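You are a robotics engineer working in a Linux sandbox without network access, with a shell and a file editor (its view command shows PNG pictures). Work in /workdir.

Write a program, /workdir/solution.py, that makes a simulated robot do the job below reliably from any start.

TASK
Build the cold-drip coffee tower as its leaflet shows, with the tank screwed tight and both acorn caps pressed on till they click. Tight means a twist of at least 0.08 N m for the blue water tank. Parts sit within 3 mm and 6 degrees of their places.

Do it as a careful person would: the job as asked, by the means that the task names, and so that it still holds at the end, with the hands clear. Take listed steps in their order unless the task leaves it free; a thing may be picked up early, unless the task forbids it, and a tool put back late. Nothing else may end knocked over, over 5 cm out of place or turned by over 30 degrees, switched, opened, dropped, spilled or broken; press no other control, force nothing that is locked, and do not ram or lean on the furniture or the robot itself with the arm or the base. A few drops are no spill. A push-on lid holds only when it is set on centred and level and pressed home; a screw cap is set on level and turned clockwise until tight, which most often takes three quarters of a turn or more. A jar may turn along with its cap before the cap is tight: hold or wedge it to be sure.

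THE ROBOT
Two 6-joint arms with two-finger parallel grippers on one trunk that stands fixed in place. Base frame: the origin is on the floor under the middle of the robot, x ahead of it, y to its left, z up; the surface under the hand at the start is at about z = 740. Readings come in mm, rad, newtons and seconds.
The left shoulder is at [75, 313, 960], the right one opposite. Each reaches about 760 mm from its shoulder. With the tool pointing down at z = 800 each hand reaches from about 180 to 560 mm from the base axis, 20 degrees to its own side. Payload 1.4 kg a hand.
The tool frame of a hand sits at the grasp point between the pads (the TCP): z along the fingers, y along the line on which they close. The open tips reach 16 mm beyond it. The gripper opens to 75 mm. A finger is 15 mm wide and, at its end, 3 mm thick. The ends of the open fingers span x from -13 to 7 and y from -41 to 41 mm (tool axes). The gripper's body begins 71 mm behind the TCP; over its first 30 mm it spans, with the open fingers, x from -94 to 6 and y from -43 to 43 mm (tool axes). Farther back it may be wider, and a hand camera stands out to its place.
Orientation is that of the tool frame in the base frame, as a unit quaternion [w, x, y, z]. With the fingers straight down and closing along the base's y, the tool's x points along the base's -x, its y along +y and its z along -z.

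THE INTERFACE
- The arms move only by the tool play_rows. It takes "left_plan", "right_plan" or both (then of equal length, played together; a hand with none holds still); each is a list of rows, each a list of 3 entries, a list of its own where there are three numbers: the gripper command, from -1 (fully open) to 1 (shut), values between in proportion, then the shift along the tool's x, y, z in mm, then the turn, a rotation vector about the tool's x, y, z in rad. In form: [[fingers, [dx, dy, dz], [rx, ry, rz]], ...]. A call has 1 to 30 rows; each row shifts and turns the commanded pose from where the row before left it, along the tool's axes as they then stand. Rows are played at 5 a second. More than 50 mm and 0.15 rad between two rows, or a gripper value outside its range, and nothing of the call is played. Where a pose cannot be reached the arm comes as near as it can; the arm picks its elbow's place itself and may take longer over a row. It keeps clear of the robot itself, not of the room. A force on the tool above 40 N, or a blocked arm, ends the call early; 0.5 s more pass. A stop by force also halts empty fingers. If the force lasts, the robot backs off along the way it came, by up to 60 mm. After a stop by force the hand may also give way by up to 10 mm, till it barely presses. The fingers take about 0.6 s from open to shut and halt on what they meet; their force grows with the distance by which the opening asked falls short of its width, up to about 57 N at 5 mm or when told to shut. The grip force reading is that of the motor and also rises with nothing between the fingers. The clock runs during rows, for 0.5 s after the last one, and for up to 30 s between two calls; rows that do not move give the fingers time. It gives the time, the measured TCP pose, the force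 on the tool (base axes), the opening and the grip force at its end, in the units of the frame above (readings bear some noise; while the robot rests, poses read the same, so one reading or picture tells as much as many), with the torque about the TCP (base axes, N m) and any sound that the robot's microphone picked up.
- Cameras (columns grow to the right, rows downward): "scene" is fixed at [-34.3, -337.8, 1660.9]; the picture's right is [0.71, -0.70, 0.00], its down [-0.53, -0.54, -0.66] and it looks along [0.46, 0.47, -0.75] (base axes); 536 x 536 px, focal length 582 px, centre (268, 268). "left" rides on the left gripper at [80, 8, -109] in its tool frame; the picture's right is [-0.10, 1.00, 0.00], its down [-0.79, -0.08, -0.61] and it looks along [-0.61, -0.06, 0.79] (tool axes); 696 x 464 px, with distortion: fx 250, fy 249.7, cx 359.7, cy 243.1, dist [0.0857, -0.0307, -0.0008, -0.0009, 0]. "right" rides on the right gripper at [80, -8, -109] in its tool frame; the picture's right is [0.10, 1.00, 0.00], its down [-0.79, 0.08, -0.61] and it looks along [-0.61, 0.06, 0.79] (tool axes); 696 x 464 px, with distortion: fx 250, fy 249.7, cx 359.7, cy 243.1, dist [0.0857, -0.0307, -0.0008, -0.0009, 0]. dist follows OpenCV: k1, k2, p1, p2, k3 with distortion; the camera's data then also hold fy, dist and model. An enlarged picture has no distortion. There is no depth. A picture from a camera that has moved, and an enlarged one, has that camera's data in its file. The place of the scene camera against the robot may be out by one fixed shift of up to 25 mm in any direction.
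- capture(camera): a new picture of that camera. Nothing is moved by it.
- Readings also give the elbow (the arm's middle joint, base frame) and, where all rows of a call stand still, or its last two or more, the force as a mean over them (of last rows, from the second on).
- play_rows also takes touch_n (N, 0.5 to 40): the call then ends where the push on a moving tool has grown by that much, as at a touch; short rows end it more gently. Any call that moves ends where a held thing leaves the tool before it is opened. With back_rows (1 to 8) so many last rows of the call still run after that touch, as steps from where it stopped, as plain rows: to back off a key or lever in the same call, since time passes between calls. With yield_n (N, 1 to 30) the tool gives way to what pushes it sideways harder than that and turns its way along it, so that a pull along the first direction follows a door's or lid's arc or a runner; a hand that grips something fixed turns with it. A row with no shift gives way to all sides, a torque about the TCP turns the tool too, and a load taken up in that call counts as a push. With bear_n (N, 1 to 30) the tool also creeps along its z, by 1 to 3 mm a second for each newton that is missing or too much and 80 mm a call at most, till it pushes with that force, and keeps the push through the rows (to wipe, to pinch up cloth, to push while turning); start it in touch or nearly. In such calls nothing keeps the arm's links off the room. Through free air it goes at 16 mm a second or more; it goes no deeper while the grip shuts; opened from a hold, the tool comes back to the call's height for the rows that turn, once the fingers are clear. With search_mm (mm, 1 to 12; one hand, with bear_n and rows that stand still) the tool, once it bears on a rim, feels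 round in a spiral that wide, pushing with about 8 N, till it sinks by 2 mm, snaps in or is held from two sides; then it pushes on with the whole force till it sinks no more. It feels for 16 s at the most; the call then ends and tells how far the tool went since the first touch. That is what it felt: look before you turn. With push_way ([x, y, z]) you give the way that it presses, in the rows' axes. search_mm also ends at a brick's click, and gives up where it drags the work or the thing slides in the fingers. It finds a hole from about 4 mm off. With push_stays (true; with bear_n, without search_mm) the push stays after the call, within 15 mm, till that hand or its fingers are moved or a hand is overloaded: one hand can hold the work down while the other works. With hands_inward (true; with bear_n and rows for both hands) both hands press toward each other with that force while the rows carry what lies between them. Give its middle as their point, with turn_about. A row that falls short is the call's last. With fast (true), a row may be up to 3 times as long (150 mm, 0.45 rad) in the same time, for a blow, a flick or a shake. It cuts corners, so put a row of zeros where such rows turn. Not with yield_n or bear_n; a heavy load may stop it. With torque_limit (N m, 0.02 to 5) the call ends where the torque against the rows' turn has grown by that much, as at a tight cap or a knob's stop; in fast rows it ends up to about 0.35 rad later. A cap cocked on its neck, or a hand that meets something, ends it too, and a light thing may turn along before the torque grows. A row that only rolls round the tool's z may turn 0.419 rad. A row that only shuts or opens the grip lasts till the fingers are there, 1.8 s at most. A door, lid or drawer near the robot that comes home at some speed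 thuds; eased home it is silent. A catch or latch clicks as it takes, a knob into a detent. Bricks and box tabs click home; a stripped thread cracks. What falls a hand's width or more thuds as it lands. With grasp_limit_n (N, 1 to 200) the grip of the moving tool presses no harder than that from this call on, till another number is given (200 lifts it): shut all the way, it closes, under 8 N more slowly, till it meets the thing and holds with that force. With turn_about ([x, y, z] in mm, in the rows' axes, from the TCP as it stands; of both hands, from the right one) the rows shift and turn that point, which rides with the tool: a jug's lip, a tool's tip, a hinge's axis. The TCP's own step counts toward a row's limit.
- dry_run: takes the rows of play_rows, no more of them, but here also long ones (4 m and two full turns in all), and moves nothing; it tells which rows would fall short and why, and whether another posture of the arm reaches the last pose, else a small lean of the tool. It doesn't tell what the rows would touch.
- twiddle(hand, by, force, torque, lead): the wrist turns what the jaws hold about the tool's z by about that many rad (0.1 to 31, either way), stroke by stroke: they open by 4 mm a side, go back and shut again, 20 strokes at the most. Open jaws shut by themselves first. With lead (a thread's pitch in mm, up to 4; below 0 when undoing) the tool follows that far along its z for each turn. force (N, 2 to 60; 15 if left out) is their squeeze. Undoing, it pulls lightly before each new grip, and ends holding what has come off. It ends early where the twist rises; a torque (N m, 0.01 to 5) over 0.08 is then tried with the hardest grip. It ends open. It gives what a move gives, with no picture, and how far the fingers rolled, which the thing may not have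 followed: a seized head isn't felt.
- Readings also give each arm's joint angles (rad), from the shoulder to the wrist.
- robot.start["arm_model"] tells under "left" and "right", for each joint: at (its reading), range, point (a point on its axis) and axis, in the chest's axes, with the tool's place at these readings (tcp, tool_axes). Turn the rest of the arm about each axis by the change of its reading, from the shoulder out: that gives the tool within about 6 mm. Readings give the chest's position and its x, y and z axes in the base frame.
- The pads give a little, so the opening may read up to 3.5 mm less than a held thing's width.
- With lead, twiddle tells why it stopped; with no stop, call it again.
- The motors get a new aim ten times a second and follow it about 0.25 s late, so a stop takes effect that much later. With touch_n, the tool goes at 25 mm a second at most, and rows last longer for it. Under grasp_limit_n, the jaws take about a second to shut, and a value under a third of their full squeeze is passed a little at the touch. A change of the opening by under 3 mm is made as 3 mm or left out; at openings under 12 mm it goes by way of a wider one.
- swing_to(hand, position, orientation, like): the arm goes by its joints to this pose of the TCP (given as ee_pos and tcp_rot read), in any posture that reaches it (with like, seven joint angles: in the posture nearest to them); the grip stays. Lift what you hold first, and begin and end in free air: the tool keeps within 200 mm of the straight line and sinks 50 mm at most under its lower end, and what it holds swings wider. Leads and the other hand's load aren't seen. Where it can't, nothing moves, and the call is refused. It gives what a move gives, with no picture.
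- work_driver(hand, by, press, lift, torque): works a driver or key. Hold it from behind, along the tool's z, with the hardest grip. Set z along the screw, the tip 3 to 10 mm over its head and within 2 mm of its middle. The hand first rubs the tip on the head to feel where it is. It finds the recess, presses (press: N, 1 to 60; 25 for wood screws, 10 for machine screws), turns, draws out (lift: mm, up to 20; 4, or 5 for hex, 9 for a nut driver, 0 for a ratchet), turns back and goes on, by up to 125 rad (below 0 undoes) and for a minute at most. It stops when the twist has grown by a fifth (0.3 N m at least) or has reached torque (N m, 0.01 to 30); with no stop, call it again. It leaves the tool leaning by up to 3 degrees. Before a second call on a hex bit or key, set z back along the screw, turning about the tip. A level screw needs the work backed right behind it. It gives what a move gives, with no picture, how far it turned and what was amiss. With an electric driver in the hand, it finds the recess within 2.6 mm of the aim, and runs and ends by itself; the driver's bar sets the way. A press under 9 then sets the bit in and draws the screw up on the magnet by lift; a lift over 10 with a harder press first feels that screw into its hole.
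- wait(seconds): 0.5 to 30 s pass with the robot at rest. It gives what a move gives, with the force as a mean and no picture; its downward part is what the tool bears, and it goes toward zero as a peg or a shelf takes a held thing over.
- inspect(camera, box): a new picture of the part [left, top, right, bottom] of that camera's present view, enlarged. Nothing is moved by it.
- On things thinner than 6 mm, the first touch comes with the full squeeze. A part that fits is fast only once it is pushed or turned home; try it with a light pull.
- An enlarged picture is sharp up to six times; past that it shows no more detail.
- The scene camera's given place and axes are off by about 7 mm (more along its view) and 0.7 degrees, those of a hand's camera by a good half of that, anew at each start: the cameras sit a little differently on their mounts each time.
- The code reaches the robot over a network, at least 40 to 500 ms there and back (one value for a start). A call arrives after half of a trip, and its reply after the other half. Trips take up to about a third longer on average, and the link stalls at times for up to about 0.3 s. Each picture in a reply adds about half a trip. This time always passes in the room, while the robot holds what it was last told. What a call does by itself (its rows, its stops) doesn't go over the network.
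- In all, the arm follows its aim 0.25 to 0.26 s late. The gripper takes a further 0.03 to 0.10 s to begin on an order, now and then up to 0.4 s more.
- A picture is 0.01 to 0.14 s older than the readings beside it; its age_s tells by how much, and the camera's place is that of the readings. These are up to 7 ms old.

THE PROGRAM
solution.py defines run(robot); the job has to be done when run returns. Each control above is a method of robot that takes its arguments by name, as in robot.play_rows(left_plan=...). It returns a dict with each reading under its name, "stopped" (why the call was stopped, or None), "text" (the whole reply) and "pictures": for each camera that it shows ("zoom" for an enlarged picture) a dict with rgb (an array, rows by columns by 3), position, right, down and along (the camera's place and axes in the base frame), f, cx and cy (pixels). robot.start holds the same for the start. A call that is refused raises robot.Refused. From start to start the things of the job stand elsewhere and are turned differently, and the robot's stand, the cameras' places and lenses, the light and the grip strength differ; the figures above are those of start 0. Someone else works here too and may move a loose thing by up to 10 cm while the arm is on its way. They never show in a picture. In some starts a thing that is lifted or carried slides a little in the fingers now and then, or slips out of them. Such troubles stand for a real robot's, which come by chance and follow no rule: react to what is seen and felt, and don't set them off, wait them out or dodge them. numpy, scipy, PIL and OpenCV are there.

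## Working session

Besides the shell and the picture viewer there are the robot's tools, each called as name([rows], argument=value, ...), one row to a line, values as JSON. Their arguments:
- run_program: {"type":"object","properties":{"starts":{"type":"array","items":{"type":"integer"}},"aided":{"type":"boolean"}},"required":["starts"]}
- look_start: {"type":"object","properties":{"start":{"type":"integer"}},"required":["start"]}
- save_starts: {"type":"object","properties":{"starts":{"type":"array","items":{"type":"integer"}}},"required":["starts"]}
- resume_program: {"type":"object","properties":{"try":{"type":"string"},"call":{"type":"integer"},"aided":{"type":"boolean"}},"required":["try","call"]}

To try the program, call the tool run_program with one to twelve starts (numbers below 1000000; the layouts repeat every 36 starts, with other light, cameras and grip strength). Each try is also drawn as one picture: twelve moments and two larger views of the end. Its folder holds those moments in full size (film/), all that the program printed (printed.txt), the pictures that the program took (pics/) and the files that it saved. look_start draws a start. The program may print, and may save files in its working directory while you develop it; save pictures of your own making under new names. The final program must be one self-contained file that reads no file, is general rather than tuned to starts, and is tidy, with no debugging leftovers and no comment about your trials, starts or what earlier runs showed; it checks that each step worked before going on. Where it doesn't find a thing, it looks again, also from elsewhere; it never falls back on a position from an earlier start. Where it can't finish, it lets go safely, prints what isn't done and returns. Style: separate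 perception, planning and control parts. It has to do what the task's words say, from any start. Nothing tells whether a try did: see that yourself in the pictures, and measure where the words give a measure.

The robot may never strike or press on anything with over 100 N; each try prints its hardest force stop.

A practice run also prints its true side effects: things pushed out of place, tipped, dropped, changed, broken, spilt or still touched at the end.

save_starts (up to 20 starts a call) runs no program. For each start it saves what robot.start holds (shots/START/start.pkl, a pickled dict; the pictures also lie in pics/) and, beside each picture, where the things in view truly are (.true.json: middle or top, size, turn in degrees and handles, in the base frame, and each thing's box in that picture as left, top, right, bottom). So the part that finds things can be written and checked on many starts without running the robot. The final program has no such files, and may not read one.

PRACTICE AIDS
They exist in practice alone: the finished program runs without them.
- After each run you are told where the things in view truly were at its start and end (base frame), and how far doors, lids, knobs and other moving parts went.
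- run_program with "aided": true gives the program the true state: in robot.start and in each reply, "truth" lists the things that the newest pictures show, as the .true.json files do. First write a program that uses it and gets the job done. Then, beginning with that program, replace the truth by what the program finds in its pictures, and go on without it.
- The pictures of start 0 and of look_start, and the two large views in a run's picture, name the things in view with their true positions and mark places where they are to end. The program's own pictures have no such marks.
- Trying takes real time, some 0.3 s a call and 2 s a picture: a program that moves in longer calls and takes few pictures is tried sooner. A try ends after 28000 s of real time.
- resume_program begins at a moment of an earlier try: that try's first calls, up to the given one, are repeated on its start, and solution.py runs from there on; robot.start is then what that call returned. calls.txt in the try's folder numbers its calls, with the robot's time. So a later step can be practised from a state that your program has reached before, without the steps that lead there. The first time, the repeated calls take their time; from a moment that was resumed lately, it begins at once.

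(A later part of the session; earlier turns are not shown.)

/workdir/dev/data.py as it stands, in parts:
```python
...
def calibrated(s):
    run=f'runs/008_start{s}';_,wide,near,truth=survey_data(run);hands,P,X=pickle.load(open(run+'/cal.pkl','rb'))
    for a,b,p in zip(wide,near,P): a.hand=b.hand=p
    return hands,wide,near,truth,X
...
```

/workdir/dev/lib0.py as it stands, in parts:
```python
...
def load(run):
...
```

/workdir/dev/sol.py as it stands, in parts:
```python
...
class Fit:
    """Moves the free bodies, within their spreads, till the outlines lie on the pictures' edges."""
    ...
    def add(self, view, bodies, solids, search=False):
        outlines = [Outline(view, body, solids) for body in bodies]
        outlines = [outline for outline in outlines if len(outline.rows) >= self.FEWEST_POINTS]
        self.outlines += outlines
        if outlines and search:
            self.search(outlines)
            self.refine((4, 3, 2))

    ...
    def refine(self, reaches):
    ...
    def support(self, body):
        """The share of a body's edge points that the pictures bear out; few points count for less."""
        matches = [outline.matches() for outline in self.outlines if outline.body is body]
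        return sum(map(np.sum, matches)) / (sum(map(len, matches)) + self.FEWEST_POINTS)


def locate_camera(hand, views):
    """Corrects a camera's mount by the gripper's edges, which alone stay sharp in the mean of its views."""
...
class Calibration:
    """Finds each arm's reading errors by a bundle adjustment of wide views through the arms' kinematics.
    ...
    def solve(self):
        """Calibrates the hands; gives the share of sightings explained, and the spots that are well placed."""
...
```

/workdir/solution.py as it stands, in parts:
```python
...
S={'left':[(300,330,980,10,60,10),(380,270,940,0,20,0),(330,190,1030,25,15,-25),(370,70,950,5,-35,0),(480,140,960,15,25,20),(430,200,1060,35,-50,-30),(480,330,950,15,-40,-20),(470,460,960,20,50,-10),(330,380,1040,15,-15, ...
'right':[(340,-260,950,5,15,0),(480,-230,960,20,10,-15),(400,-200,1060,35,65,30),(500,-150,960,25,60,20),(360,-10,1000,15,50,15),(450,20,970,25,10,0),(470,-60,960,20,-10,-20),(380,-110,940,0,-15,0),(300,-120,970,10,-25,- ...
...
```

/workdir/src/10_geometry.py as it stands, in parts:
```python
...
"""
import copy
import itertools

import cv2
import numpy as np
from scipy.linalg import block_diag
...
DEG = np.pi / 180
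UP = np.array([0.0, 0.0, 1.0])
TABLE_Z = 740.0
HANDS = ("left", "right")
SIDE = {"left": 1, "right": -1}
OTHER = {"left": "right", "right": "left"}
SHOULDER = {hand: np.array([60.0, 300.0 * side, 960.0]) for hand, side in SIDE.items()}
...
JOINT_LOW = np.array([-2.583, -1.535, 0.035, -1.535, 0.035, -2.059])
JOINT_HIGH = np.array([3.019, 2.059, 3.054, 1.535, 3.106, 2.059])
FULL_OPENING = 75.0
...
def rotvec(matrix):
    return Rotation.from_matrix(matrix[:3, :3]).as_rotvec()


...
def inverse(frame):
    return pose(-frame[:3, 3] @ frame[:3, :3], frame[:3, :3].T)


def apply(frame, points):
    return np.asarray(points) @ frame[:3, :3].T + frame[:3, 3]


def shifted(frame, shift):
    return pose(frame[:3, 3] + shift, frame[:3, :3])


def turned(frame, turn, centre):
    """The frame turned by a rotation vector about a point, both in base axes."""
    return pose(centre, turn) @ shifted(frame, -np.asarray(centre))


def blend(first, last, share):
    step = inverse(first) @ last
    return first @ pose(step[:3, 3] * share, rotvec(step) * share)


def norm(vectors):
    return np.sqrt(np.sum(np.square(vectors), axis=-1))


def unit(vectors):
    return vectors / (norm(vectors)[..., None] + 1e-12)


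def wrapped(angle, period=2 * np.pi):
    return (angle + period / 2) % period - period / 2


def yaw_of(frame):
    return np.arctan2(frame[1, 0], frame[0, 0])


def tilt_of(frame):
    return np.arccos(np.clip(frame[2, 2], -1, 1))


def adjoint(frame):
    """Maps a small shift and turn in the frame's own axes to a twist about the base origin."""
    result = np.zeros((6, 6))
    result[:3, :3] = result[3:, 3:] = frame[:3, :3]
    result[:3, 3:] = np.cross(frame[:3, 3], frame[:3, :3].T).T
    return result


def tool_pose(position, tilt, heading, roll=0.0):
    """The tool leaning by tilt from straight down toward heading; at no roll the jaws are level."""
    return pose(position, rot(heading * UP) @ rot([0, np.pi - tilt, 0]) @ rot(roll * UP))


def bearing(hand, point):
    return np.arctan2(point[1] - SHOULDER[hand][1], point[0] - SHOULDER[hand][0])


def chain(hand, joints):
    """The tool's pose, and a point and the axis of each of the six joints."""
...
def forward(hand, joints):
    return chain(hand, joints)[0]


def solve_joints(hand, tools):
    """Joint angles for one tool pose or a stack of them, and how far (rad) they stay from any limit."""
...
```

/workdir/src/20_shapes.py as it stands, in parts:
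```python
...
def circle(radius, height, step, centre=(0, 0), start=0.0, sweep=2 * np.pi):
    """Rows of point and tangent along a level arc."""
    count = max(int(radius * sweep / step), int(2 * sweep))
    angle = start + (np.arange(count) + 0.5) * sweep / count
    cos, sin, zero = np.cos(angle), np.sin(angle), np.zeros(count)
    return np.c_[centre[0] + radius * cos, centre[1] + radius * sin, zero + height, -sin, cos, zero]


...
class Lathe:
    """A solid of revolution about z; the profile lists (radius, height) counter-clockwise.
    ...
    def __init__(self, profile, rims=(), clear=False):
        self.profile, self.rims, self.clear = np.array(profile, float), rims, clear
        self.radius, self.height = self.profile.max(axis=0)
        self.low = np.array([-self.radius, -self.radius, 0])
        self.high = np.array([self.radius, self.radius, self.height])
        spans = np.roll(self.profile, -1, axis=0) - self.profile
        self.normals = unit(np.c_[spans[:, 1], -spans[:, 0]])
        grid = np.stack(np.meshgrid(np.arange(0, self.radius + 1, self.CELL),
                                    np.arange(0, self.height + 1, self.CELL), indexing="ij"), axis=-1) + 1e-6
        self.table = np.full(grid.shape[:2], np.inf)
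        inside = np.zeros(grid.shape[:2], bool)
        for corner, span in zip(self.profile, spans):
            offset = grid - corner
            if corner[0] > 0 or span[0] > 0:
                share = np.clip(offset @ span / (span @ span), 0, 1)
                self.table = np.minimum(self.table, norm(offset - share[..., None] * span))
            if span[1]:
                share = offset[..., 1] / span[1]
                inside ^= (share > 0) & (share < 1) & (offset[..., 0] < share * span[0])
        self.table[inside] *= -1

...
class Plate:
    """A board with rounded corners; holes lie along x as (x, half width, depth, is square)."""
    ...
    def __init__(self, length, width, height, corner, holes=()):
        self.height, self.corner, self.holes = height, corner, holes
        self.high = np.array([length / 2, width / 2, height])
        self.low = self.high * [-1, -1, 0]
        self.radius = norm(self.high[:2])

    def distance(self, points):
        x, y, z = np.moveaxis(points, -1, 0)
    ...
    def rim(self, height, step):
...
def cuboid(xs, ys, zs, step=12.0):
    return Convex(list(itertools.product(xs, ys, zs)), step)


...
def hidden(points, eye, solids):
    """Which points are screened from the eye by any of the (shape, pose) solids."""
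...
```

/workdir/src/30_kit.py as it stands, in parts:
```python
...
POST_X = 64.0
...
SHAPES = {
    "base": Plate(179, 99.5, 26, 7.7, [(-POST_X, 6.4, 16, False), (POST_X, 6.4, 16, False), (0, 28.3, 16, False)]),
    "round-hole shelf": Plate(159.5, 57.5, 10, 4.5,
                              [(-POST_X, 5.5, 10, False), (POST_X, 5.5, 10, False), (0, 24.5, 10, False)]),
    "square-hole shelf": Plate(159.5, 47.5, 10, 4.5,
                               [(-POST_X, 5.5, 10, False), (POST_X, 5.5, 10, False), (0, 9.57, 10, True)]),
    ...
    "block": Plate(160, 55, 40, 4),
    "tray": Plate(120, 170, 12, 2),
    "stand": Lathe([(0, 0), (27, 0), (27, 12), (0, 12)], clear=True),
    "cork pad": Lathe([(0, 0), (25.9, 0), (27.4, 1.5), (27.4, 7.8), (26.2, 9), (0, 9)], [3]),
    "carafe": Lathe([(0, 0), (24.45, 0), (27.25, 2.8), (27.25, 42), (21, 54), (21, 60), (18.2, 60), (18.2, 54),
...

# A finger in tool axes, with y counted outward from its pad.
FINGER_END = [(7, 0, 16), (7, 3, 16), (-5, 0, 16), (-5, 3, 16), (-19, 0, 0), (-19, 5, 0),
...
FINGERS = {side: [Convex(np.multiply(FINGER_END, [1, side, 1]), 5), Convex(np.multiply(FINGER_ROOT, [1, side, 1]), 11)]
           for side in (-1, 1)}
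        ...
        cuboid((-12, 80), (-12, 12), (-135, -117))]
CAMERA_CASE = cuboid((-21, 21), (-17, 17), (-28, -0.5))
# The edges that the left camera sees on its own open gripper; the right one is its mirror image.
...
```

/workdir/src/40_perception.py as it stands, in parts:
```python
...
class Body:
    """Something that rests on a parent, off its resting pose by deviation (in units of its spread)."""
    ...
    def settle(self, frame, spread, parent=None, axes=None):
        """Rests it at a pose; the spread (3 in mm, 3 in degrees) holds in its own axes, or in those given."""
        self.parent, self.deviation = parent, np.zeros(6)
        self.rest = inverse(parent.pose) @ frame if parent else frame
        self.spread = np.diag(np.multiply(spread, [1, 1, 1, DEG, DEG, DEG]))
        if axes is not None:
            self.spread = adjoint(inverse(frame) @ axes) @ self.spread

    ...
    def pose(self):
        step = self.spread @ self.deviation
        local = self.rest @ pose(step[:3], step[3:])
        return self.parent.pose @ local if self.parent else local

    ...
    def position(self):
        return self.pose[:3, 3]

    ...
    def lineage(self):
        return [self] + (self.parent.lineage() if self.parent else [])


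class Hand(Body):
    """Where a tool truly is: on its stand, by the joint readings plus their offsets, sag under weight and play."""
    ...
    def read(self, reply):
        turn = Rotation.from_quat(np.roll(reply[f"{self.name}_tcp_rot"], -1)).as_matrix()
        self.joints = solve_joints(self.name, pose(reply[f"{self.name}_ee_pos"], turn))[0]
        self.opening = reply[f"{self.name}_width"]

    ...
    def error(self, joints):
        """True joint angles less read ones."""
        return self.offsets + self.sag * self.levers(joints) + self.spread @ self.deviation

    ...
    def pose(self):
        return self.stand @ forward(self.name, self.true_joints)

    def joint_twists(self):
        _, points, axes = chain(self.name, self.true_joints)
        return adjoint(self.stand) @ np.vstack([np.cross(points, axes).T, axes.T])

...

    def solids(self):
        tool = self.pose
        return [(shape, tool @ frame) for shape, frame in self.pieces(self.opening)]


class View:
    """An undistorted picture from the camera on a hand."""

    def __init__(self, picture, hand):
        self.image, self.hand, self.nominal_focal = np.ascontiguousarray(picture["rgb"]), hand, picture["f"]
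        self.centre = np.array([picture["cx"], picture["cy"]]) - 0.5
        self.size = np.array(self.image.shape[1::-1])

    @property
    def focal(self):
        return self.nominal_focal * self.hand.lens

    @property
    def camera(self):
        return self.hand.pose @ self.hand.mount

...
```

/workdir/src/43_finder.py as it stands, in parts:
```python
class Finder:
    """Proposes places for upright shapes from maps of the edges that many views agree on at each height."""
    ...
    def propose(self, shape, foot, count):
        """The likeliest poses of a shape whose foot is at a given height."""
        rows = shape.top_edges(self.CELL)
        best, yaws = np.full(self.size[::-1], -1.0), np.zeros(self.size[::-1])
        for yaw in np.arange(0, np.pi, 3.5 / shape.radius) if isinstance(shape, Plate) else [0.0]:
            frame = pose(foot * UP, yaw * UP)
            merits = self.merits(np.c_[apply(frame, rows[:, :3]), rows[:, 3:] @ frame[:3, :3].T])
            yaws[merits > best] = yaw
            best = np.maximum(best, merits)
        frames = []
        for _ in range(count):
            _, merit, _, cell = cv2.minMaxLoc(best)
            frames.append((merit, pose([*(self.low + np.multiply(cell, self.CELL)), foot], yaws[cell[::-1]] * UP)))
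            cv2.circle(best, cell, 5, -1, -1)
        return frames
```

View /workdir/tmp/m.png

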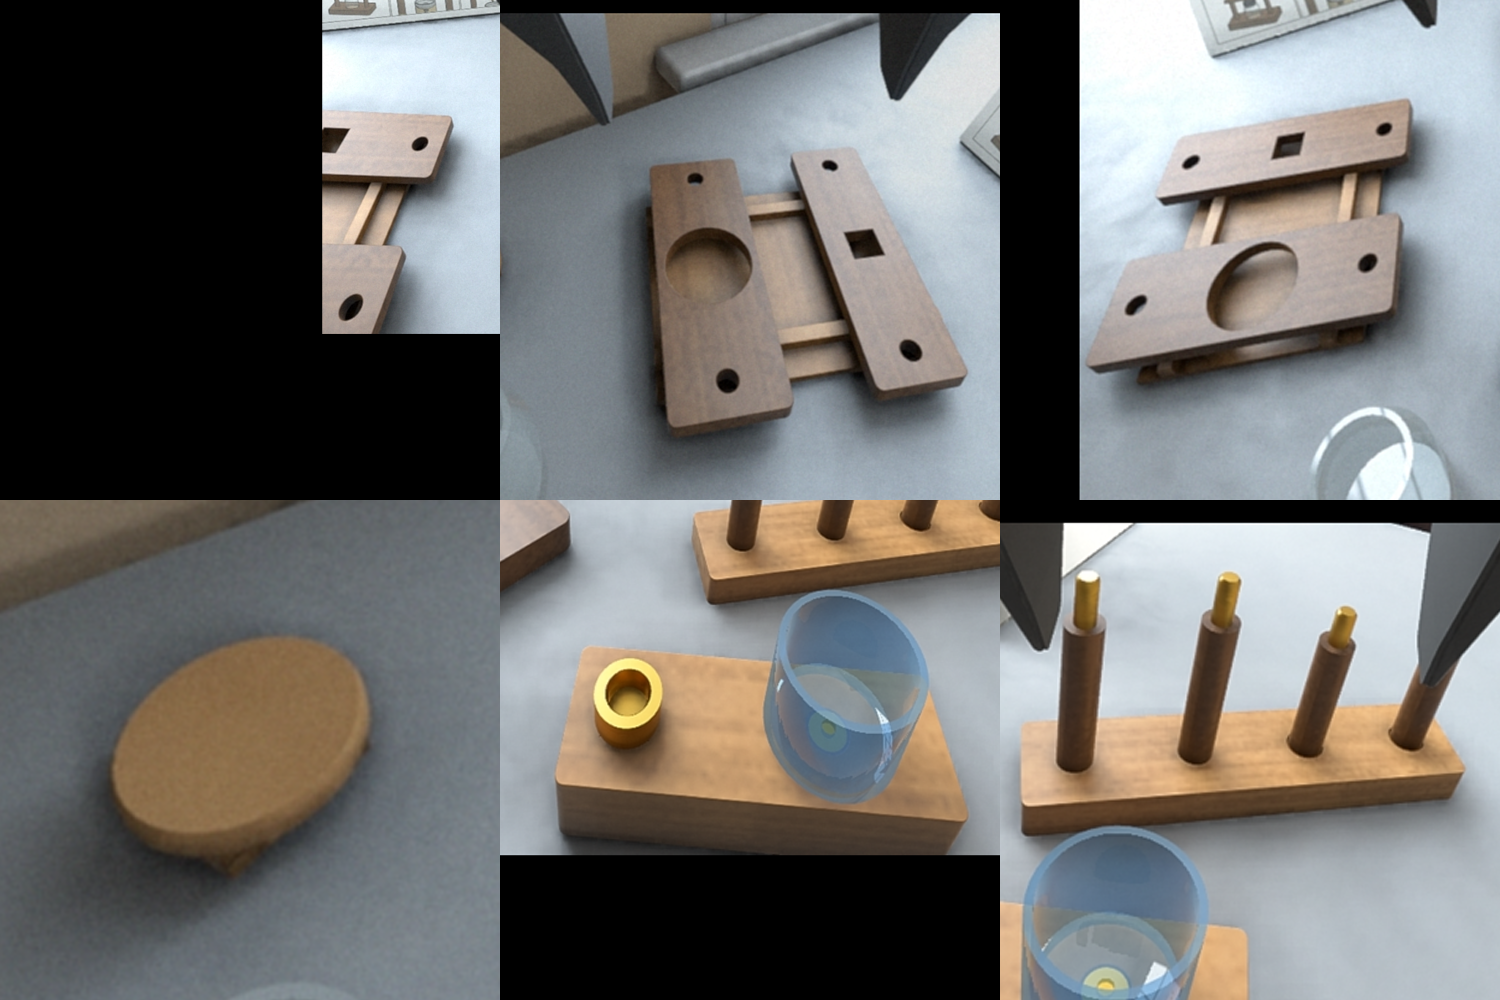

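```bash
cd /workdir && python3 - <<'E'
import re
def sub(f,a,b):
    s=open(f).read();assert s.count(a)==1,(f,a,s.count(a));open(f,'w').write(s.replace(a,b))
sub('src/10_geometry.py','import copy\nimport itertools\n','import copy\nimport functools\nimport itertools\nfrom typing import NamedTuple\n')
sub('src/10_geometry.py','''def adjoint(frame):''','''def upright(frame):
    """The frame set upright by the shortest turn."""
    return turned(frame, unit(np.cross(frame[:3, 2], UP)) * tilt_of(frame), frame[:3, 3])


def adjoint(frame):''')
sub('src/20_shapes.py','''        grid = np.stack(np.meshgrid(np.arange(0, self.radius + 1''','''        stations = [corner + share * span for corner, span in zip(self.profile, spans)
                    for share in np.arange(0, 1, 10 / norm(span))]
        self.skin = np.vstack([circle(radius, height, 10)[:, :3] for radius, height in stations if radius > 0])
        grid = np.stack(np.meshgrid(np.arange(0, self.radius + 1''')
sub('src/20_shapes.py','''        self.radius = norm(self.high[:2])
''','''        self.radius = norm(self.high[:2])
        self.skin = np.vstack([self.rim(0.0, 10), self.rim(height, 10)])[:, :3]
''')
sub('src/30_kit.py','''    "tray": Plate(120, 170, 12, 2),
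    "stand": Lathe([(0, 0), (27, 0), (27, 12), (0, 12)], clear=True),
''','')
sub('src/30_kit.py','''# A finger in tool axes''','''TRAY = [cuboid((-58, 58), (-80, 80), (0, 4)), cuboid((-47, -37), (-80, 80), (0, 12)), cuboid((37, 47), (-80, 80), (0, 12))]
CORK_STAND = Lathe([(0, 0), (25, 0), (25, 12), (0, 12)])


class Part(NamedTuple):
    host: str  # the part of the tower that takes it
    seat: float  # the height of its foot over its host's foot
    entry: float  # how far above its seat it first meets the tower
    play: float  # how far off centre it can sit
    width: float  # what it measures between the jaws
    tips: tuple  # heights over its foot at which the fingertips may end, the best first
    squeeze: float
    period: float = 0.0  # the turn that brings it onto itself; 0 if it is round


PARTS = {
    "cork pad": Part("base", 10, 16, 0.9, 54.8, (4.5,), 20),
    "carafe": Part("base", 19, 7, 1.0, 54.5, (24,), 20),
    "funnel": Part("carafe", 52, 8, 1.8, 46, (10,), 20),
    "two-pin post": Part("base", 12, 14, 1.0, 18, (68, 76), 30),
    "round-hole shelf": Part("two-pin post", 98, 24, 0.6, 57.5, (-2, -5), 35, np.pi),
    "collar": Part("round-hole shelf", 3, 7, 1.2, 56, (9,), 25),
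    "cup": Part("collar", -9, 24, 1.3, 52, (40,), 20),
    "filter": Part("cup", 4, 56, 0.7, 12, (39,), 20),
    "dish": Part("cup", 54, 6, 1.5, 52, (7.5,), 20),
    "socket post": Part("two-pin post", 108, 14, 0.6, 18, (56, 64), 30),
    "square-hole shelf": Part("socket post", 86, 19, 0.6, 47.5, (-2, -5), 35, np.pi),
    "acorn cap": Part("socket post", 96, 9, 0.4, 16.9, (4,), 55),
    "valve": Part("square-hole shelf", -21, 31, 0.6, 28, (34,), 30, np.pi / 2),
    "tank": Part("valve", 36, 10, 0.5, 56.1, (38,), 20),
    "lid": Part("tank", 54.7, 6, 0.7, 14, (13.5,), 25),
}
# The leaflet's steps: each part, and the end of the tower that it goes to (0 for the middle).
STEPS = [(name, end) for name in PARTS for end in ((1, -1) if name.endswith(("post", "cap")) else (0,))]

# A finger in tool axes''')
sub('src/30_kit.py','''CAMERA_CASE =''','''LINKS = [cuboid((-45, 310), (-45, 45), (-45, 45), 45), cuboid((-35, 285), (-35, 35), (-35, 70), 30),
         cuboid((-35, 105), (-36, 36), (-40, 40), 25)]
PINCH = np.array([2.0, 0.0, 14.0])
CAMERA_CASE =''')
sub('src/40_perception.py','''    def solids(self):
        tool = self.pose
        return [(shape, tool @ frame) for shape, frame in self.pieces(self.opening)]
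''','''    def solids(self):
        """The solids of the gripper and of the arm's links."""
        tool, points, axes = chain(self.name, self.true_joints)
        ways = unit(np.diff(points[1:5], axis=0))
        links = [pose(point, np.c_[way, axes[1], np.cross(way, axes[1])]) for point, way in zip(points[1:], ways)]
        pieces = [(shape, tool @ frame) for shape, frame in self.pieces(self.opening)]
        return [(shape, self.stand @ frame) for shape, frame in [*pieces, *zip(LINKS, links)]]

    def joints_for(self, tool):
        """The readings at which the tool truly has a pose, and the room that they leave to the arm's limits."""
        joints, room = solve_joints(self.name, inverse(self.stand) @ tool)
        joints = joints - self.error(joints - self.error(joints))
        return joints, min(room, *(joints - JOINT_LOW), *(JOINT_HIGH - joints))

    def at(self, joints, opening=None):
        """A copy of this hand in another posture."""
        other = copy.copy(self)
        other.joints, other.opening = joints, self.opening if opening is None else opening
        return other
''')
sub('src/43_finder.py','frames.append((merit, pose([*(self.low + np.multiply(cell, self.CELL)), foot], yaws[cell[::-1]] * UP)))','frames.append(pose([*(self.low + np.multiply(cell, self.CELL)), foot], yaws[cell[::-1]] * UP))')
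sub('src/43_finder.py','_, merit, _, cell = cv2.minMaxLoc(best)','cell = cv2.minMaxLoc(best)[3]')
E
cat > dev/ed.py <<'E'
def sub(f,a,b):
    import glob
    f=glob.glob('/workdir/src/'+f+'*')[0] if '/' not in f else f
    s=open(f).read();assert s.count(a)==1,(f,a,s.count(a));open(f,'w').write(s.replace(a,b))
def redef(f,head,new):
    """replace the def/class that starts with head (with its indentation)"""
    import glob,re
    f=glob.glob('/workdir/src/'+f+'*')[0] if '/' not in f else f
    L=open(f).read().split('\n');I=[i for i,l in enumerate(L) if l.startswith(head)];assert len(I)==1,(f,head,I)
    i=I[0];ind=len(head)-len(head.lstrip());j=i+1
    while j<len(L) and (not L[j].strip() or len(L[j])-len(L[j].lstrip())>ind): j+=1
    while not L[j-1].strip(): j-=1
    if not new:
        while j<len(L)-1 and not L[j].strip(): j+=1
    open(f,'w').write('\n'.join(L[:i]+(new.strip('\n').split('\n') if new else [])+L[j:]))
E
cat > src/44_scene.py <<'E'


class Setback(Exception):
    """A step didn't come out as planned."""


class Scene:
    """What is known of the table: the things of the kit, the tower so far and the fixed surroundings."""
    # For each thing that can be found by itself: its foot's height over the table, and the support that proves it.
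    FINDABLE = {"base": (0, 0.5), "round-hole shelf": (12, 0.6), "square-hole shelf": (12, 0.6), "rack": (0, 0.5),
                "block": (0, 0.45), "cork pad": (12, 0.32), "carafe": (0, 0.35), "funnel": (0, 0.45), "collar": (0, 0.45),
                "cup": (0, 0.3), "filter": (0, 0.33), "dish": (0, 0.36), "valve": (9, 0.36), "tank": (30, 0.3),
                "lid": (0, 0.37), "acorn cap": (0, 0.42)}
    WALL_Y = 700.0

    def __init__(self, hands):
        self.hands, self.things, self.tower = hands, [], {}
        self.fixtures = [(cuboid((200, 1200), (-900, 900), (600, TABLE_Z), 500), np.eye(4)),
                         (cuboid((-500, 1200), (self.WALL_Y, 900), (0, 2000), 500), np.eye(4))]

    def named(self, name):
        return [thing for thing in self.things if thing.name == name]

    def loose(self, name):
        return [thing for thing in self.named(name) if thing not in self.tower.values()]

    def held_by(self, hand):
        return [thing for thing in self.things if thing.parent is hand]

    def screens(self):
        """All that a camera can't see through."""
        solids = [(thing.shape, thing.pose) for thing in self.things if not thing.shape.clear]
        return solids + [solid for hand in self.hands.values() for solid in hand.solids()]

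    def stand(self, thing, frame, doubt=2.0):
        """Notes that a thing stands upright at a pose, with a doubt (mm, degrees) as to where on the table."""
        thing.settle(upright(frame), (doubt, doubt, 0.5, 0, 0, doubt * isinstance(thing.shape, Plate)))
        if thing not in self.things:
            self.things.append(thing)

    def seat(self, name, end):
        """Where a part belongs, and the part of the tower that takes it."""
        part = PARTS[name]
        hosts = [(host, at) for (kind, at), host in self.tower.items() if kind == part.host and at * end >= 0]
        mouths = [apply(host.pose, (0 if at else end * POST_X, 0, part.seat + part.entry)) for host, at in hosts]
        along = mouths[0] - mouths[1] if len(hosts) == 2 else hosts[0][0].pose[:3, 0]
        return pose(np.mean(mouths, axis=0) - part.entry * UP, np.arctan2(along[1], along[0]) * UP), hosts[0][0]

    def sightings(self, finder, name, foot):
        """The places, the best first, at which the finder's views show a kind of thing."""
        shape, found = SHAPES[name], []
        for frame in finder.propose(shape, TABLE_Z + foot, 8 if name == "acorn cap" else 3):
            body = Body(name, shape)
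            body.settle(frame, (3, 3, 1, 0, 0, 2 * isinstance(shape, Plate)))
            fit = Fit([body])
            for view in finder.views:
                fit.add(view, [body], view.hand.solids() + ([] if shape.clear else [(shape, frame)]))
            fit.refine((4, 3, 2))
            if fit.support(body) > self.FINDABLE[name][1] and all(norm(body.position - seen[:3, 3]) > 10 for _, seen in found):
                found.append((fit.support(body), shifted(body.pose, (frame[2, 3] - body.position[2]) * UP)))
        return [frame for _, frame in sorted(found, key=lambda sighting: -sighting[0])]

    def take_stock(self, views):
        """Looks for all that is still missing of the kit, and gives the names of what isn't found."""
        finder, missing = Finder(views, (250, -340), (850, 730)), []
        for name, (foot, _) in self.FINDABLE.items():
            wanted = 1 + (name == "acorn cap") - len(self.named(name))
            frames = [frame for frame in (self.sightings(finder, name, foot) if wanted else [])
                      if all(norm(frame[:3, 3] - thing.position) > 10 for thing in self.named(name))][:wanted]
            for frame in frames:
                self.stand(Body(name, SHAPES[name]), frame)
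            missing += [name] * (wanted - len(frames))
        return missing

    def add_posts(self, views):
        """Puts the posts into the rack, each of the kind that the views bear out."""
        for along in (-90, -30, 30, 90):
            kinds = []
            for name, foot in (("two-pin post", 8), ("socket post", 6)):
                post = Body(name, SHAPES[name])
                post.settle(self.named("rack")[0].pose @ pose((along, 0, foot)), (1.5, 1.5, 0.3, 0, 0, 0))
                fit = Fit([post])
                for view in views:
                    fit.add(view, [post], view.hand.solids() + [(post.shape, post.pose)])
                fit.refine((4, 3, 2))
                kinds.append((fit.support(post), post))
            post = max(kinds, key=lambda kind: kind[0])[1]
            self.stand(post, post.pose)

    def add_holders(self):
        """Adds what the cork and the shelves lie on, and turns the valve's hidden square as its block is turned."""
        cork, lower, upper, valve, block = (self.named(name)[0] for name in (
            "cork pad", "round-hole shelf", "square-hole shelf", "valve", "block"))
        tray = pose([*(lower.position + upper.position)[:2] / 2, TABLE_Z], lower.pose[:3, :3])
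        self.fixtures += [(piece, tray) for piece in TRAY] + [(CORK_STAND, pose([*cork.position[:2], TABLE_Z]))]
        self.stand(valve, pose(valve.position, block.pose[:3, :3]))

    def add_leaflet(self, spots):
        """Adds the leaflet as a slab: the leaning plane that holds the most spots of texture behind the kit."""
        spots = spots[np.all((spots > (600, -60, TABLE_Z + 30)) & (spots < (1050, self.WALL_Y - 40, 1050)), axis=1)]
        triples = spots[np.random.default_rng(0).integers(len(spots), size=(500, 3))]
        normals = unit(np.cross(triples[:, 1] - triples[:, 0], triples[:, 2] - triples[:, 0]))
        on_plane = np.abs(np.einsum("nmi,ni->nm", spots - triples[:, :1], normals)) < 5
        spots = spots[on_plane[np.argmax(on_plane.sum(axis=1) * (np.abs(normals[:, 0]) > 0.6))]]
        normal = np.linalg.svd(spots - spots.mean(axis=0), full_matrices=False)[2][2]
        normal *= np.sign(normal[0])
        level = unit(np.cross(UP, normal))
        frame = pose(spots.mean(axis=0), np.c_[normal, level, np.cross(normal, level)])
        low, high = np.percentile(apply(inverse(frame), spots), (0.5, 99.5), axis=0)
        self.fixtures.append((cuboid((0, 60), (low[1] - 40, high[1] + 40), (-300, high[2] + 60), 500), frame))


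class Eyes:
    """Takes pictures with the hand cameras and brings the scene into line with them."""

    def __init__(self, robot, scene):
        self.robot, self.scene = robot, scene

    def view(self, hand, box):
        return View(self.robot.inspect(camera=hand.name, box=box)["pictures"]["zoom"], hand)

    def close_up(self, hand, points):
        """An enlarged view that takes in the points."""
        lens = self.robot.start["pictures"][hand.name]
        size = np.array(lens["rgb"].shape[1::-1])
        local = apply(inverse(hand.pose @ hand.mount), points)
        pixels = local[:, :2] / np.maximum(local[:, 2:], 20) * lens["f"] + (lens["cx"], lens["cy"])
        margin = 22 * lens["f"] / np.median(norm(local))
        half = size / 2 * np.clip(np.max((np.ptp(pixels, axis=0) + 2 * margin) / size), 1 / 5.5, 1)
        centre = np.clip((pixels.min(axis=0) + pixels.max(axis=0)) / 2, half, size - half)
        return self.view(hand, np.rint([*(centre - half), *(centre + half)]).astype(int).tolist())

    def look(self, hands, points, groups):
        """Fits groups of bodies, each sought as one, to close-ups of the points from the hands."""
        views = [self.close_up(hand, points) for hand in hands]
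        fit = Fit(list(dict.fromkeys([*hands, *(link for group in groups for body in group for link in body.lineage())])))
        for group, view in itertools.product(groups, views):
            fit.add(view, group, self.scene.screens(), search=True)
        fit.outlines = []
        for view in views:
            fit.add(view, sum(groups, []), self.scene.screens())
        fit.refine((3, 2, 2))
        return fit
E
cat > src/50_planning.py <<'E'


# ======================================================================================
# Planning: grips, postures and paths that keep clear of the scene
# ======================================================================================

STANDOFF = 55.0
JAW_GAP = 7.0


def backed_off(tool, distance=STANDOFF):
    return tool @ pose((0, 0, -distance))


def open_width(thing):
    return min(PARTS[thing.name].width + 2 * JAW_GAP, FULL_OPENING)


class Planner:
    """Plans for one hand in the scene as it stands; bodies to ignore are no obstacles."""
    LEAST_ROOM = 0.05
    WIDE_BERTH = 25.0
    RAISED = np.array([-0.1, 1.35, 0.9])

    def __init__(self, scene, hand, ignore=()):
        self.scene, self.hand = scene, hand
        self.load = [apply(inverse(hand.pose) @ thing.pose, thing.shape.skin)
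                     for thing in scene.held_by(hand) if thing not in ignore]
        self.obstacles = scene.fixtures + [(thing.shape, thing.pose) for thing in scene.things
                                           if thing.parent is not hand and thing not in ignore]
        other = scene.hands[OTHER[hand.name]]
        if other not in ignore:
            self.obstacles += other.solids()

    def skin(self, joints, opening=None):
        """Points all over the arm and its load."""
        hand = self.hand.at(joints, opening)
        return np.vstack([apply(frame, shape.skin) for shape, frame in hand.solids()]
                         + [apply(hand.pose, points) for points in self.load])

    def gaps(self, points, extra=()):
        """How far each point is from the nearest obstacle, up to a wide berth."""
        gaps = np.full(len(points), self.WIDE_BERTH)
        low, high = points.min(axis=0), points.max(axis=0)
        for shape, frame in [*self.obstacles, *extra]:
            centre = apply(frame, (shape.low + shape.high) / 2)
            half = np.abs(frame[:3, :3]) @ (shape.high - shape.low) / 2 + self.WIDE_BERTH
            if np.all(centre + half > low) and np.all(centre - half < high):
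                near = np.nonzero(np.all(np.abs(points - centre) < half, axis=1))[0]
                gaps[near] = np.minimum(gaps[near], shape.distance(apply(inverse(frame), points[near])))
        return gaps

    def strain(self, tools):
        """What it costs the arm to take all these poses; infinite if it can't."""
        joints, rooms = zip(*map(self.hand.joints_for, tools))
        if min(rooms) < self.LEAST_ROOM:
            return np.inf
        return 60 * max(0.22 - min(rooms), 0) ** 2 + 0.6 * (joints[0][4] - np.pi / 2) ** 2 + 0.25 * joints[0][5] ** 2

    def crowding(self, tool, opening, extra):
        """What it costs that the open hand comes near other things on its way to a pose; infinite if it touches."""
        cost = 0.0
        for distance in (0, STANDOFF / 2, STANDOFF):
            points = self.skin(self.hand.joints_for(backed_off(tool, distance))[0], opening)
            wanted = np.clip(0.13 * (norm(points - apply(tool, PINCH)) - opening / 2), 1.5, 20)
            share = np.min(self.gaps(points, extra) / wanted)
            if share < 0.3:
                return np.inf
            cost = max(cost, 8 * max(1 - share, 0) ** 2)
        return cost

    def best_turn(self, thing, frame, grip, rise):
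        """The cost and the pose, among those alike to a frame, in which a thing is best reached with a grip."""
        turns = [frame @ pose(turn=angle * UP) for angle in np.arange(0, 6.28, PARTS[thing.name].period or 12 * DEG)]
        turns = [turn for turn, room in zip(turns, solve_joints(self.hand.name, np.array(turns) @ grip)[1]) if room > -0.1]
        strains = [self.strain([turn @ grip, shifted(turn @ grip, rise * UP), backed_off(turn @ grip)]) for turn in turns]
        best = (np.inf, frame)
        for index in np.argsort(strains):
            if strains[index] < best[0]:
                cost = strains[index] + self.crowding(turns[index] @ grip, open_width(thing), [(thing.shape, frame)])
                best = min(best, (cost, turns[index]), key=lambda option: option[0])
        return best

    def best_grip(self, thing, grips, stations):
        """The tool's pose for taking a thing so that it can be at all (frame, rise) stations; None if there is none."""
        best = (np.inf, None)
        for cost, grip in sorted(grips, key=lambda option: option[0]):
            for frame, rise in reversed(stations):
                if cost < best[0]:
                    more, turn = self.best_turn(thing, frame, grip, rise)
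                    cost += more
            if cost < best[0]:
                best = (cost, turn @ grip)
        return best[1]

    def path(self, goal):
        """The shortest of some ways by raised postures to the goal's joints that keeps its distance."""
        ends = (self.hand.joints, goal)
        tips = [forward(self.hand.name, joints)[:3, 3] for joints in ends]
        slack = [self.gaps(self.skin(joints)).min() for joints in ends]

        @functools.cache
        def margin(first, last):
            least = np.inf
            for joints in np.linspace(first, last, int(travel(np.subtract(last, first)) / 25) + 2):
                tip = forward(self.hand.name, joints)[:3, 3]
                wanted = min(self.WIDE_BERTH, *(0.7 * gap - 1 + 0.15 * norm(tip - end) for gap, end in zip(slack, tips)))
                least = min(least, self.gaps(self.skin(joints)).min() - wanted)
                if least < -10:
                    break
            return least

        def detours(joints):
            raised = np.r_[joints[0], self.RAISED, joints[4:]]
            return ([joints + share * (raised - joints) for share in (0, 0.25, 0.55, 1)]
                    + [joints - [0, angle, 0, 0, 0, 0] for angle in (0.1, 0.22, 0.4)])

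        routes = [[ends[0], first, last, goal] for first, last in itertools.product(*map(detours, ends))]
        best = (-10.0, None)
        for route in sorted(routes, key=lambda route: sum(map(travel, np.diff(route, axis=0)))):
            least = min(margin(tuple(first), tuple(last)) for first, last in zip(route, route[1:]))
            best = max(best, (least, route[1:]), key=lambda option: option[0])
            if least >= 0:
                break
        return best[1]

    def watch_post(self, points, screens, other_eye):
        """The joints from which this hand's camera best sees the points, across the sight of another eye."""
        centre, options = points.mean(axis=0), []
        for swing, dip, distance in itertools.product(np.arange(-60, 61, 15) * DEG, (17 * DEG, 30 * DEG), (270, 340)):
            heading = bearing(self.hand.name, centre) + swing
            eye = centre - distance * tool_pose(centre, np.pi / 2 - dip, heading)[:3, 2]
            tool = tool_pose(eye, 57 * DEG - dip, heading) @ pose(-self.hand.mount[:3, 3])
            alike = unit(eye - centre) @ unit(other_eye - centre)
            cost = self.strain([tool]) + 3 * alike ** 2 + distance / 300 - dip
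            if np.isfinite(cost):
                options.append((cost + 4 * hidden(points, eye, screens).mean(), self.hand.joints_for(tool)[0]))
        options.sort(key=lambda option: option[0])
        return next((joints for _, joints in options if self.gaps(self.skin(joints)).min() >= self.WIDE_BERTH), None)


def grips_for(name):
    """Ways to hold a part: what each costs, and the tool's pose in the part's frame.

    The jaws close level, but a board may also be pinched by two opposite edges, with the hand leaning across it.
    """
    part, board = PARTS[name], isinstance(SHAPES[name], Plate)
    tilts = np.arange(-45, 46, 15) if board else np.arange(10, 81, 5)
    leans = np.array([0, -7, 7, -13, 13] if board else [0]) * DEG
    headings = np.arange(0, part.period, 15 * DEG) if part.period and not board else [0.0]
    for tilt, lean, heading, (rank, tips) in itertools.product(tilts * DEG, leans, headings, enumerate(part.tips)):
        grip = pose(turn=(lean, 0, 0)) @ tool_pose((0, 0, 0), tilt, heading) @ pose(-PINCH)
        lowest = min(apply(grip, FINGERS[side][0].skin + (0, side * part.width / 2, 0))[:, 2].min() for side in FINGERS)
        if not board or bool(lean) == bool(rank):
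            yield 1.5 * tilt ** 2 + 3 * abs(lean) + 0.3 * rank, shifted(grip, (tips - lowest) * UP)
E
cat >> src/10_geometry.py <<'E'


def travel(step):
    """About how far (mm) a change of the joint angles moves the hand's fastest point."""
    return norm(step * np.array([500, 450, 350, 250, 220, 200]))
E
cat > src/60_control.py <<'E'


# ======================================================================================
# Control: the joints are springs with friction, so the command has to lead the wanted pose
# ======================================================================================

class Arm:
    """Moves one hand by rows, and keeps track of the joint angles that it is commanded to."""
    STIFFNESS = np.array([80.0, 80.0, 80.0, 10.0, 10.0, 10.0]) * 1000
    FRICTION_LAG = np.array([4.0, 12.0, 7.0, 7.0, 4.0, 4.0]) / 1000
    BRISK, GENTLE, CREEP = 36.0, 12.0, 4.0  # mm a row
    MOST_ROWS = 30

    def __init__(self, robot, hand, hands):
        self.robot, self.hand, self.hands = robot, hand, hands
        self.command, self.jaws, self.in_step = hand.joints, -1.0, True
        self.heard = ""

    def call(self, control, **arguments):
        reply = getattr(self.robot, control)(**arguments)
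        for hand in self.hands:
            hand.read(reply)
        self.heard += reply["text"].lower()
        return reply

    def play(self, commands, **options):
        """Plays a row for each set of joint angles; a call that ends early leaves the command where the arm is."""
        name = self.hand.name
        for start in range(0, len(commands), self.MOST_ROWS):
            some = commands[start:start + self.MOST_ROWS]
            tools = [forward(name, joints) for joints in [self.command, *some]]
            steps = [inverse(first) @ last for first, last in zip(tools, tools[1:])]
            rows = [[self.jaws, step[:3, 3].round(4).tolist(), rotvec(step).round(7).tolist()] for step in steps]
            reply = self.call("play_rows", **{f"{name}_plan": rows}, **options)
            self.command = some[-1]
            if reply["stopped"] or "out of reach" in reply["text"]:
                self.command, self.in_step = self.hand.joints, False
                raise Setback(f"the {name} arm stopped: {reply['stopped'] or 'out of reach'}")

    def lead(self, step):
        return self.FRICTION_LAG * np.tanh(step / 0.004)

    def follow(self, route, pace):
        """Goes through sets of joint angles, easing in and out."""
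        route = np.array([self.command, *route])
        marks = np.r_[0, np.cumsum(travel(np.diff(route, axis=0)) + 1e-6)]
        count = int(marks[-1] / pace) + 3
        strides = np.minimum(np.minimum(np.arange(count), np.arange(count)[::-1]) + 1, 3)
        reached = np.cumsum(strides) / strides.sum() * marks[-1]
        self.play(np.array([np.interp(reached, marks, angles) for angles in route.T]).T)

    def regain_step(self):
        """Makes the command known again after a call has ended early; the hand has to be in free air."""
        if not self.in_step:
            tool = forward(self.hand.name, self.hand.joints)
            self.command, self.in_step = self.hand.joints, True
            self.call("swing_to", hand=self.hand.name, position=tool[:3, 3].tolist(),
                      orientation=np.roll(Rotation.from_matrix(tool[:3, :3]).as_quat(), 1).tolist(),
                      like=np.insert(self.hand.joints, 2, 0).tolist())

    def slide(self, tool, pace=GENTLE):
        """Goes in a straight line to a pose."""
        start = self.hand.pose
        route = np.array([self.hand.joints_for(blend(start, tool, share))[0] for share in np.linspace(0, 1, 6)])
        self.follow(route + self.lead(5 * (route[-1] - route[-2])), pace)

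    def jacobian(self, point):
        """How a point that rides with the tool moves with the joints."""
        twists = self.hand.joint_twists()
        return twists[:3] + np.cross(twists[3:].T, apply(self.hand.pose, point)).T

    def steer(self, tool, point, across, high, tries=14):
        """Brings a point on the tool to where a pose has it, within tolerances across and in height."""
        self.slide(tool)
        for _ in range(tries):
            miss = apply(tool, point) - apply(self.hand.pose, point)
            if norm(miss[:2]) < across and abs(miss[2]) < high:
                return True
            jacobian = self.jacobian(point)
            giving = jacobian.T / self.STIFFNESS[:, None]
            self.play([self.command + 0.8 * giving @ np.linalg.solve(jacobian @ giving, miss)])
        return False

    def strain_for(self, force, point):
        """How far the command has to lie beyond the joints for the tool to push with a force at a point."""
        return force @ self.jacobian(point) / self.STIFFNESS

    def open(self, width):
        self.jaws = 1 - 2 * width / FULL_OPENING
        self.play([self.command])

    def shut(self, squeeze):
        self.jaws = 1.0
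        self.play([self.command] * 2, grasp_limit_n=squeeze)
E
cat > src/70_job.py <<'E'


# ======================================================================================
# The job
# ======================================================================================

# Tool poses (x, y, z, then tilt, heading and roll in degrees) from which the cameras cover the table.
SURVEY = {
    "left": [(300, 330, 980, 10, 60, 10), (380, 270, 940, 0, 20, 0), (330, 190, 1030, 25, 15, -25),
             (370, 70, 950, 5, -35, 0), (480, 140, 960, 15, 25, 20), (430, 200, 1060, 35, -50, -30),
             (480, 330, 950, 15, -40, -20), (470, 460, 960, 20, 50, -10), (330, 380, 1040, 15, -15, 15),
             (360, 500, 950, 5, 5, 0)],
    "right": [(340, -260, 950, 5, 15, 0), (480, -230, 960, 20, 10, -15), (400, -200, 1060, 35, 65, 30),
              (500, -150, 960, 25, 60, 20), (360, -10, 1000, 15, 50, 15), (450, 20, 970, 25, 10, 0),
              (470, -60, 960, 20, -10, -20), (380, -110, 940, 0, -15, 0), (300, -120, 970, 10, -25, -15),
              (330, -260, 1040, 20, 5, 15)],
}
WHOLE_VIEW, NEAR_VIEW = [0, 0, 696, 464], [165, 0, 555, 260]
LIFT, HOVER = 50.0, 16.0


class Builder:
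    def __init__(self, robot):
        self.hands = {name: Hand(name, robot.start) for name in HANDS}
        self.arms = {name: Arm(robot, hand, list(self.hands.values())) for name, hand in self.hands.items()}
        self.scene = Scene(self.hands)
        self.eyes = Eyes(robot, self.scene)

    def other(self, arm):
        return self.arms[OTHER[arm.hand.name]]

    def rest_joints(self, arm):
        return arm.hand.joints_for(tool_pose((290, 420 * SIDE[arm.hand.name], 1020), 15 * DEG, 0))[0]

    def go(self, arm, joints):
        """Takes an arm to a posture through free air; the other one makes way if it has to."""
        arm.regain_step()
        route = Planner(self.scene, arm.hand).path(joints)
        if route is None:
            raise Setback(f"no free way for the {arm.hand.name} arm")
        arm.follow(route, Arm.BRISK)
        arm.hand.deviation = np.zeros(6)

    def rest(self, arm):
        if travel(arm.hand.joints - self.rest_joints(arm)) > 40:
            self.go(arm, self.rest_joints(arm))

    def survey(self):
        """Calibrates both arms and finds the kit."""
        wide, near = [], []
        for name, arm in self.arms.items():
            for *position, tilt, heading, roll in SURVEY[name]:
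                arm.follow([solve_joints(name, tool_pose(position, tilt * DEG, heading * DEG, roll * DEG))[0]], Arm.BRISK)
                posture = copy.copy(arm.hand)
                wide.append(self.eyes.view(posture, WHOLE_VIEW))
                near.append(self.eyes.view(posture, NEAR_VIEW))
            locate_camera(arm.hand, wide[-len(SURVEY[name]):])
        share, spots = Calibration(list(self.hands.values()), wide).solve()
        missing = self.scene.take_stock(near)
        if missing:
            raise Setback(f"not found: {', '.join(missing)}")
        self.scene.add_posts(near)
        self.scene.add_holders()
        self.scene.add_leaflet(spots)
        self.scene.tower["base", 0] = self.scene.named("base")[0]

    def hold(self, arm, thing, doubt):
        """Notes that a thing rides with a hand, and by how much (mm) it may have slid between the jaws."""
        spread = (doubt, 0.4, doubt, 0.4 * doubt, 2 * doubt, 0.6 * doubt)
        thing.settle(thing.pose, spread, arm.hand, arm.hand.pose @ pose(PINCH))

    def pick(self, arm, thing, tool):
        part = PARTS[thing.name]
        grip = inverse(thing.pose) @ tool
        arm.jaws = 1 - 2 * open_width(thing) / FULL_OPENING
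        self.go(arm, arm.hand.joints_for(backed_off(tool))[0])
        self.scene.stand(thing, thing.pose)
        fit = self.eyes.look([arm.hand], apply(thing.pose, thing.shape.skin), [[thing]])
        if fit.support(thing) < 0.3:
            raise Setback(f"the {thing.name} isn't where it was")
        arm.steer(thing.pose @ grip, PINCH, 1.2, 1.0)
        arm.shut(part.squeeze)
        if not -4.5 < arm.hand.opening - part.width < 2.5:
            raise Setback(f"the jaws didn't shut on the {thing.name}")
        local = inverse(arm.hand.pose) @ thing.pose
        thing.settle(arm.hand.pose @ shifted(local, (0, -apply(local, apply(grip, PINCH))[1], 0)), np.zeros(6))
        self.hold(arm, thing, 2.0)
        arm.slide(shifted(arm.hand.pose, LIFT * UP))
        fit = self.eyes.look([arm.hand], apply(thing.pose, thing.shape.skin), [[thing]])
        if fit.support(thing) < 0.25:
            raise Setback(f"the {thing.name} isn't seen in the hand")

    def look_at_tower(self, arm, thing, seat):
        base = self.scene.tower["base", 0]
        self.scene.stand(base, shifted(base.pose, (TABLE_Z - base.position[2]) * UP))
        points = np.vstack([apply(thing.pose, thing.shape.skin), apply(seat, thing.shape.skin)])
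        return self.eyes.look([arm.hand, self.other(arm).hand], points, [list(self.scene.tower.values()), [thing]])

    def watch(self, arm, thing, seat, host):
        """Brings the other hand's camera to where it sees a thing and its seat from the side."""
        helper, part = self.other(arm), PARTS[thing.name]
        mouth = apply(seat, circle(min(thing.shape.radius, 25), part.entry + 3, 8)[:, :3])
        screens = arm.hand.solids() + [(body.shape, body.pose) for body in self.scene.things if body not in (thing, host)]
        planner = Planner(self.scene, helper.hand)
        seated = shifted(arm.hand.pose, seat[:3, 3] - thing.position)
        for tool in (seated, backed_off(seated)):
            planner.obstacles += arm.hand.at(arm.hand.joints_for(tool)[0]).solids()
        joints = planner.watch_post(mouth, screens, (arm.hand.pose @ arm.hand.mount)[:3, 3])
        if joints is None:
            raise Setback("no place to watch from")
        self.go(helper, joints)

    def tool_for(self, arm, thing, step, height):
        """The tool's pose that has a held thing upright at a height over its seat."""
        seat, period = self.scene.seat(*step)[0], PARTS[thing.name].period
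        yaw = yaw_of(upright(thing.pose))
        if period:
            yaw += wrapped(yaw_of(seat) - yaw, period)
        return pose(seat[:3, 3] + height * UP, yaw * UP) @ inverse(thing.pose) @ arm.hand.pose

    def bring_over(self, arm, thing, step):
        part = PARTS[thing.name]
        seat, host = self.scene.seat(*step)
        grip = inverse(thing.pose) @ arm.hand.pose
        cost, seat = Planner(self.scene, arm.hand, [thing, self.other(arm).hand]).best_turn(thing, seat, grip, part.entry + HOVER)
        if not np.isfinite(cost):
            raise Setback(f"the {thing.name} can't be put in as it is held")
        self.go(arm, arm.hand.joints_for(shifted(seat @ grip, (part.entry + HOVER) * UP))[0])
        self.watch(arm, thing, seat, host)
        self.hold(arm, thing, 2.0)
        self.look_at_tower(arm, thing, seat)
        return seat, host

    def insert(self, arm, thing, step, seat):
        part = PARTS[thing.name]
        for attempt in range(3):
            foot = apply(inverse(arm.hand.pose), thing.position)
            arm.steer(self.tool_for(arm, thing, step, part.entry + 5), foot, 1.5, 2.0)
            self.hold(arm, thing, 1.0)
            self.look_at_tower(arm, thing, seat)
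            arm.steer(self.tool_for(arm, thing, step, part.entry + 2.5), foot, 0.7, 1.8)
            arm.slide(self.tool_for(arm, thing, step, -6), Arm.CREEP)
            self.hold(arm, thing, 1.0)
            self.look_at_tower(arm, thing, seat)
            if thing.position[2] - self.scene.seat(*step)[0][2, 3] < (13.5 if thing.name == "cork pad" else 1.5):
                return
        raise Setback(f"the {thing.name} doesn't go in")

    def let_go(self, arm, thing, step, host):
        arm.follow([arm.hand.joints], Arm.GENTLE)
        seat = pose(self.scene.seat(*step)[0][:3, 3], upright(thing.pose)[:3, :3])
        arm.open(open_width(thing))
        thing.settle(seat, (1.5, 1.5, 2, 2, 2, 2 * isinstance(thing.shape, Plate)), host)
        arm.slide(backed_off(arm.hand.pose))
        self.look_at_tower(arm, thing, seat)
        play = PARTS[thing.name].play
        seat = pose(self.scene.seat(*step)[0][:3, 3], upright(thing.pose)[:3, :3])
        thing.settle(seat, (play, play, 0.4, 0.5, 0.5, 0.5 * isinstance(thing.shape, Plate)), host)
        self.scene.tower[step] = thing

    def fetch(self, step):
        arm, (name, _) = self.arms["left"], step
        self.rest(self.other(arm))
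        thing = min(self.scene.loose(name), key=lambda thing: norm(thing.position - SHOULDER["left"]))
        stations = [(thing.pose, LIFT), (self.scene.seat(*step)[0], PARTS[name].entry + HOVER)]
        tool = Planner(self.scene, arm.hand, [thing]).best_grip(thing, grips_for(name), stations)
        if tool is None:
            raise Setback(f"the {name} is out of reach")
        self.pick(arm, thing, tool)
        return arm, thing

    def build(self, step):
        arm, thing = self.fetch(step)
        seat, host = self.bring_over(arm, thing, step)
        self.insert(arm, thing, step, seat)
        self.let_go(arm, thing, step, host)
E
python3 build.py; cat > dev/mkscene.py <<'E'
import sys; sys.path.insert(0,'/workdir/dev')
from data import *
for s in sys.argv[1:]:
    hands,wide,near,truth,X=calibrated(s);S=Scene(hands);t=time.time();m=S.take_stock(near);t1=time.time()
    S.add_posts(near);S.add_holders();S.add_leaflet(X);S.tower['base',0]=S.named('base')[0]
    print(s,m,'%.1f %.1f'%(t1-t,time.time()-t1),[(t.name[:3],int(t.position[1])) for t in S.things if 'post' in t.name],S.fixtures[-1][0].low.round(),S.fixtures[-1][0].high.round(),S.fixtures[-1][1][:3,3].round())
    pickle.dump(S,open(f'tmp/scene{s}.pkl','wb'))
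E
(python3 dev/mkscene.py 2 3 4 5 6 7 > tmp/a.txt 2>&1 & python3 dev/mkscene.py 8 9 10 11 12 13 > tmp/b.txt 2>&1; wait); cat tmp/a.txt tmp/b.txt
```

```text
2 [] 20.7 0.4 [('soc', -159), ('soc', -100), ('two', -40), ('two', 19)] [   0. -189. -300.] [ 60. 277. 197.] [772. 174. 849.]
3 [] 19.6 0.5 [('soc', -140), ('soc', -87), ('two', -34), ('two', 18)] [   0. -208. -300.] [ 60. 257. 202.] [758. 286. 847.]
4 [] 20.6 0.4 [('soc', -149), ('soc', -92), ('two', -35), ('two', 20)] [   0. -213. -300.] [ 60. 255. 218.] [769. 289. 847.]
5 [] 20.3 0.4 [('soc', -135), ('soc', -75), ('two', -16), ('two', 43)] [   0. -310. -300.] [ 60. 258. 222.] [732. 371. 844.]
6 [] 20.7 0.4 [('soc', -174), ('soc', -119), ('two', -63), ('two', -8)] [   0. -232. -300.] [ 60. 238. 221.] [753. 374. 852.]
7 [] 20.8 0.5 [('soc', -155), ('soc', -95), ('two', -35), ('two', 24)] [   0. -199. -300.] [ 60. 262. 188.] [774. 236. 842.]
8 [] 20.9 0.4 [('soc', -159), ('soc', -99), ('two', -39), ('two', 20)] [   0. -247. -300.] [ 60. 219. 220.] [761. 211. 852.]
9 [] 18.7 0.4 [('soc', -105), ('soc', -45), ('two', 14), ('two', 74)] [   0. -222. -300.] [ 60. 237. 207.] [750. 348. 842.]
10 [] 20.8 0.5 [('soc', -191), ('soc', -131), ('two', -72), ('two', -13)] [   0. -206. -300.] [ 60. 262. 202.] [756. 220. 849.]
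11 [] 20.3 0.5 [('soc', -29), ('soc', 30), ('two', 90), ('two', 150)] [   0. -202. -300.] [ 60. 255. 167.] [777. 310. 841.]
12 [] 21.1 0.4 [('soc', -138), ('two', -81), ('two', -23), ('two', 33)] [   0. -206. -300.] [ 60. 263. 205.] [778. 301. 845.]
13 [] 20.9 0.4 [('soc', -133), ('soc', -73), ('two', -14), ('two', 45)] [   0. -224. -300.] [ 60. 232. 222.] [726. 391. 852.]
```

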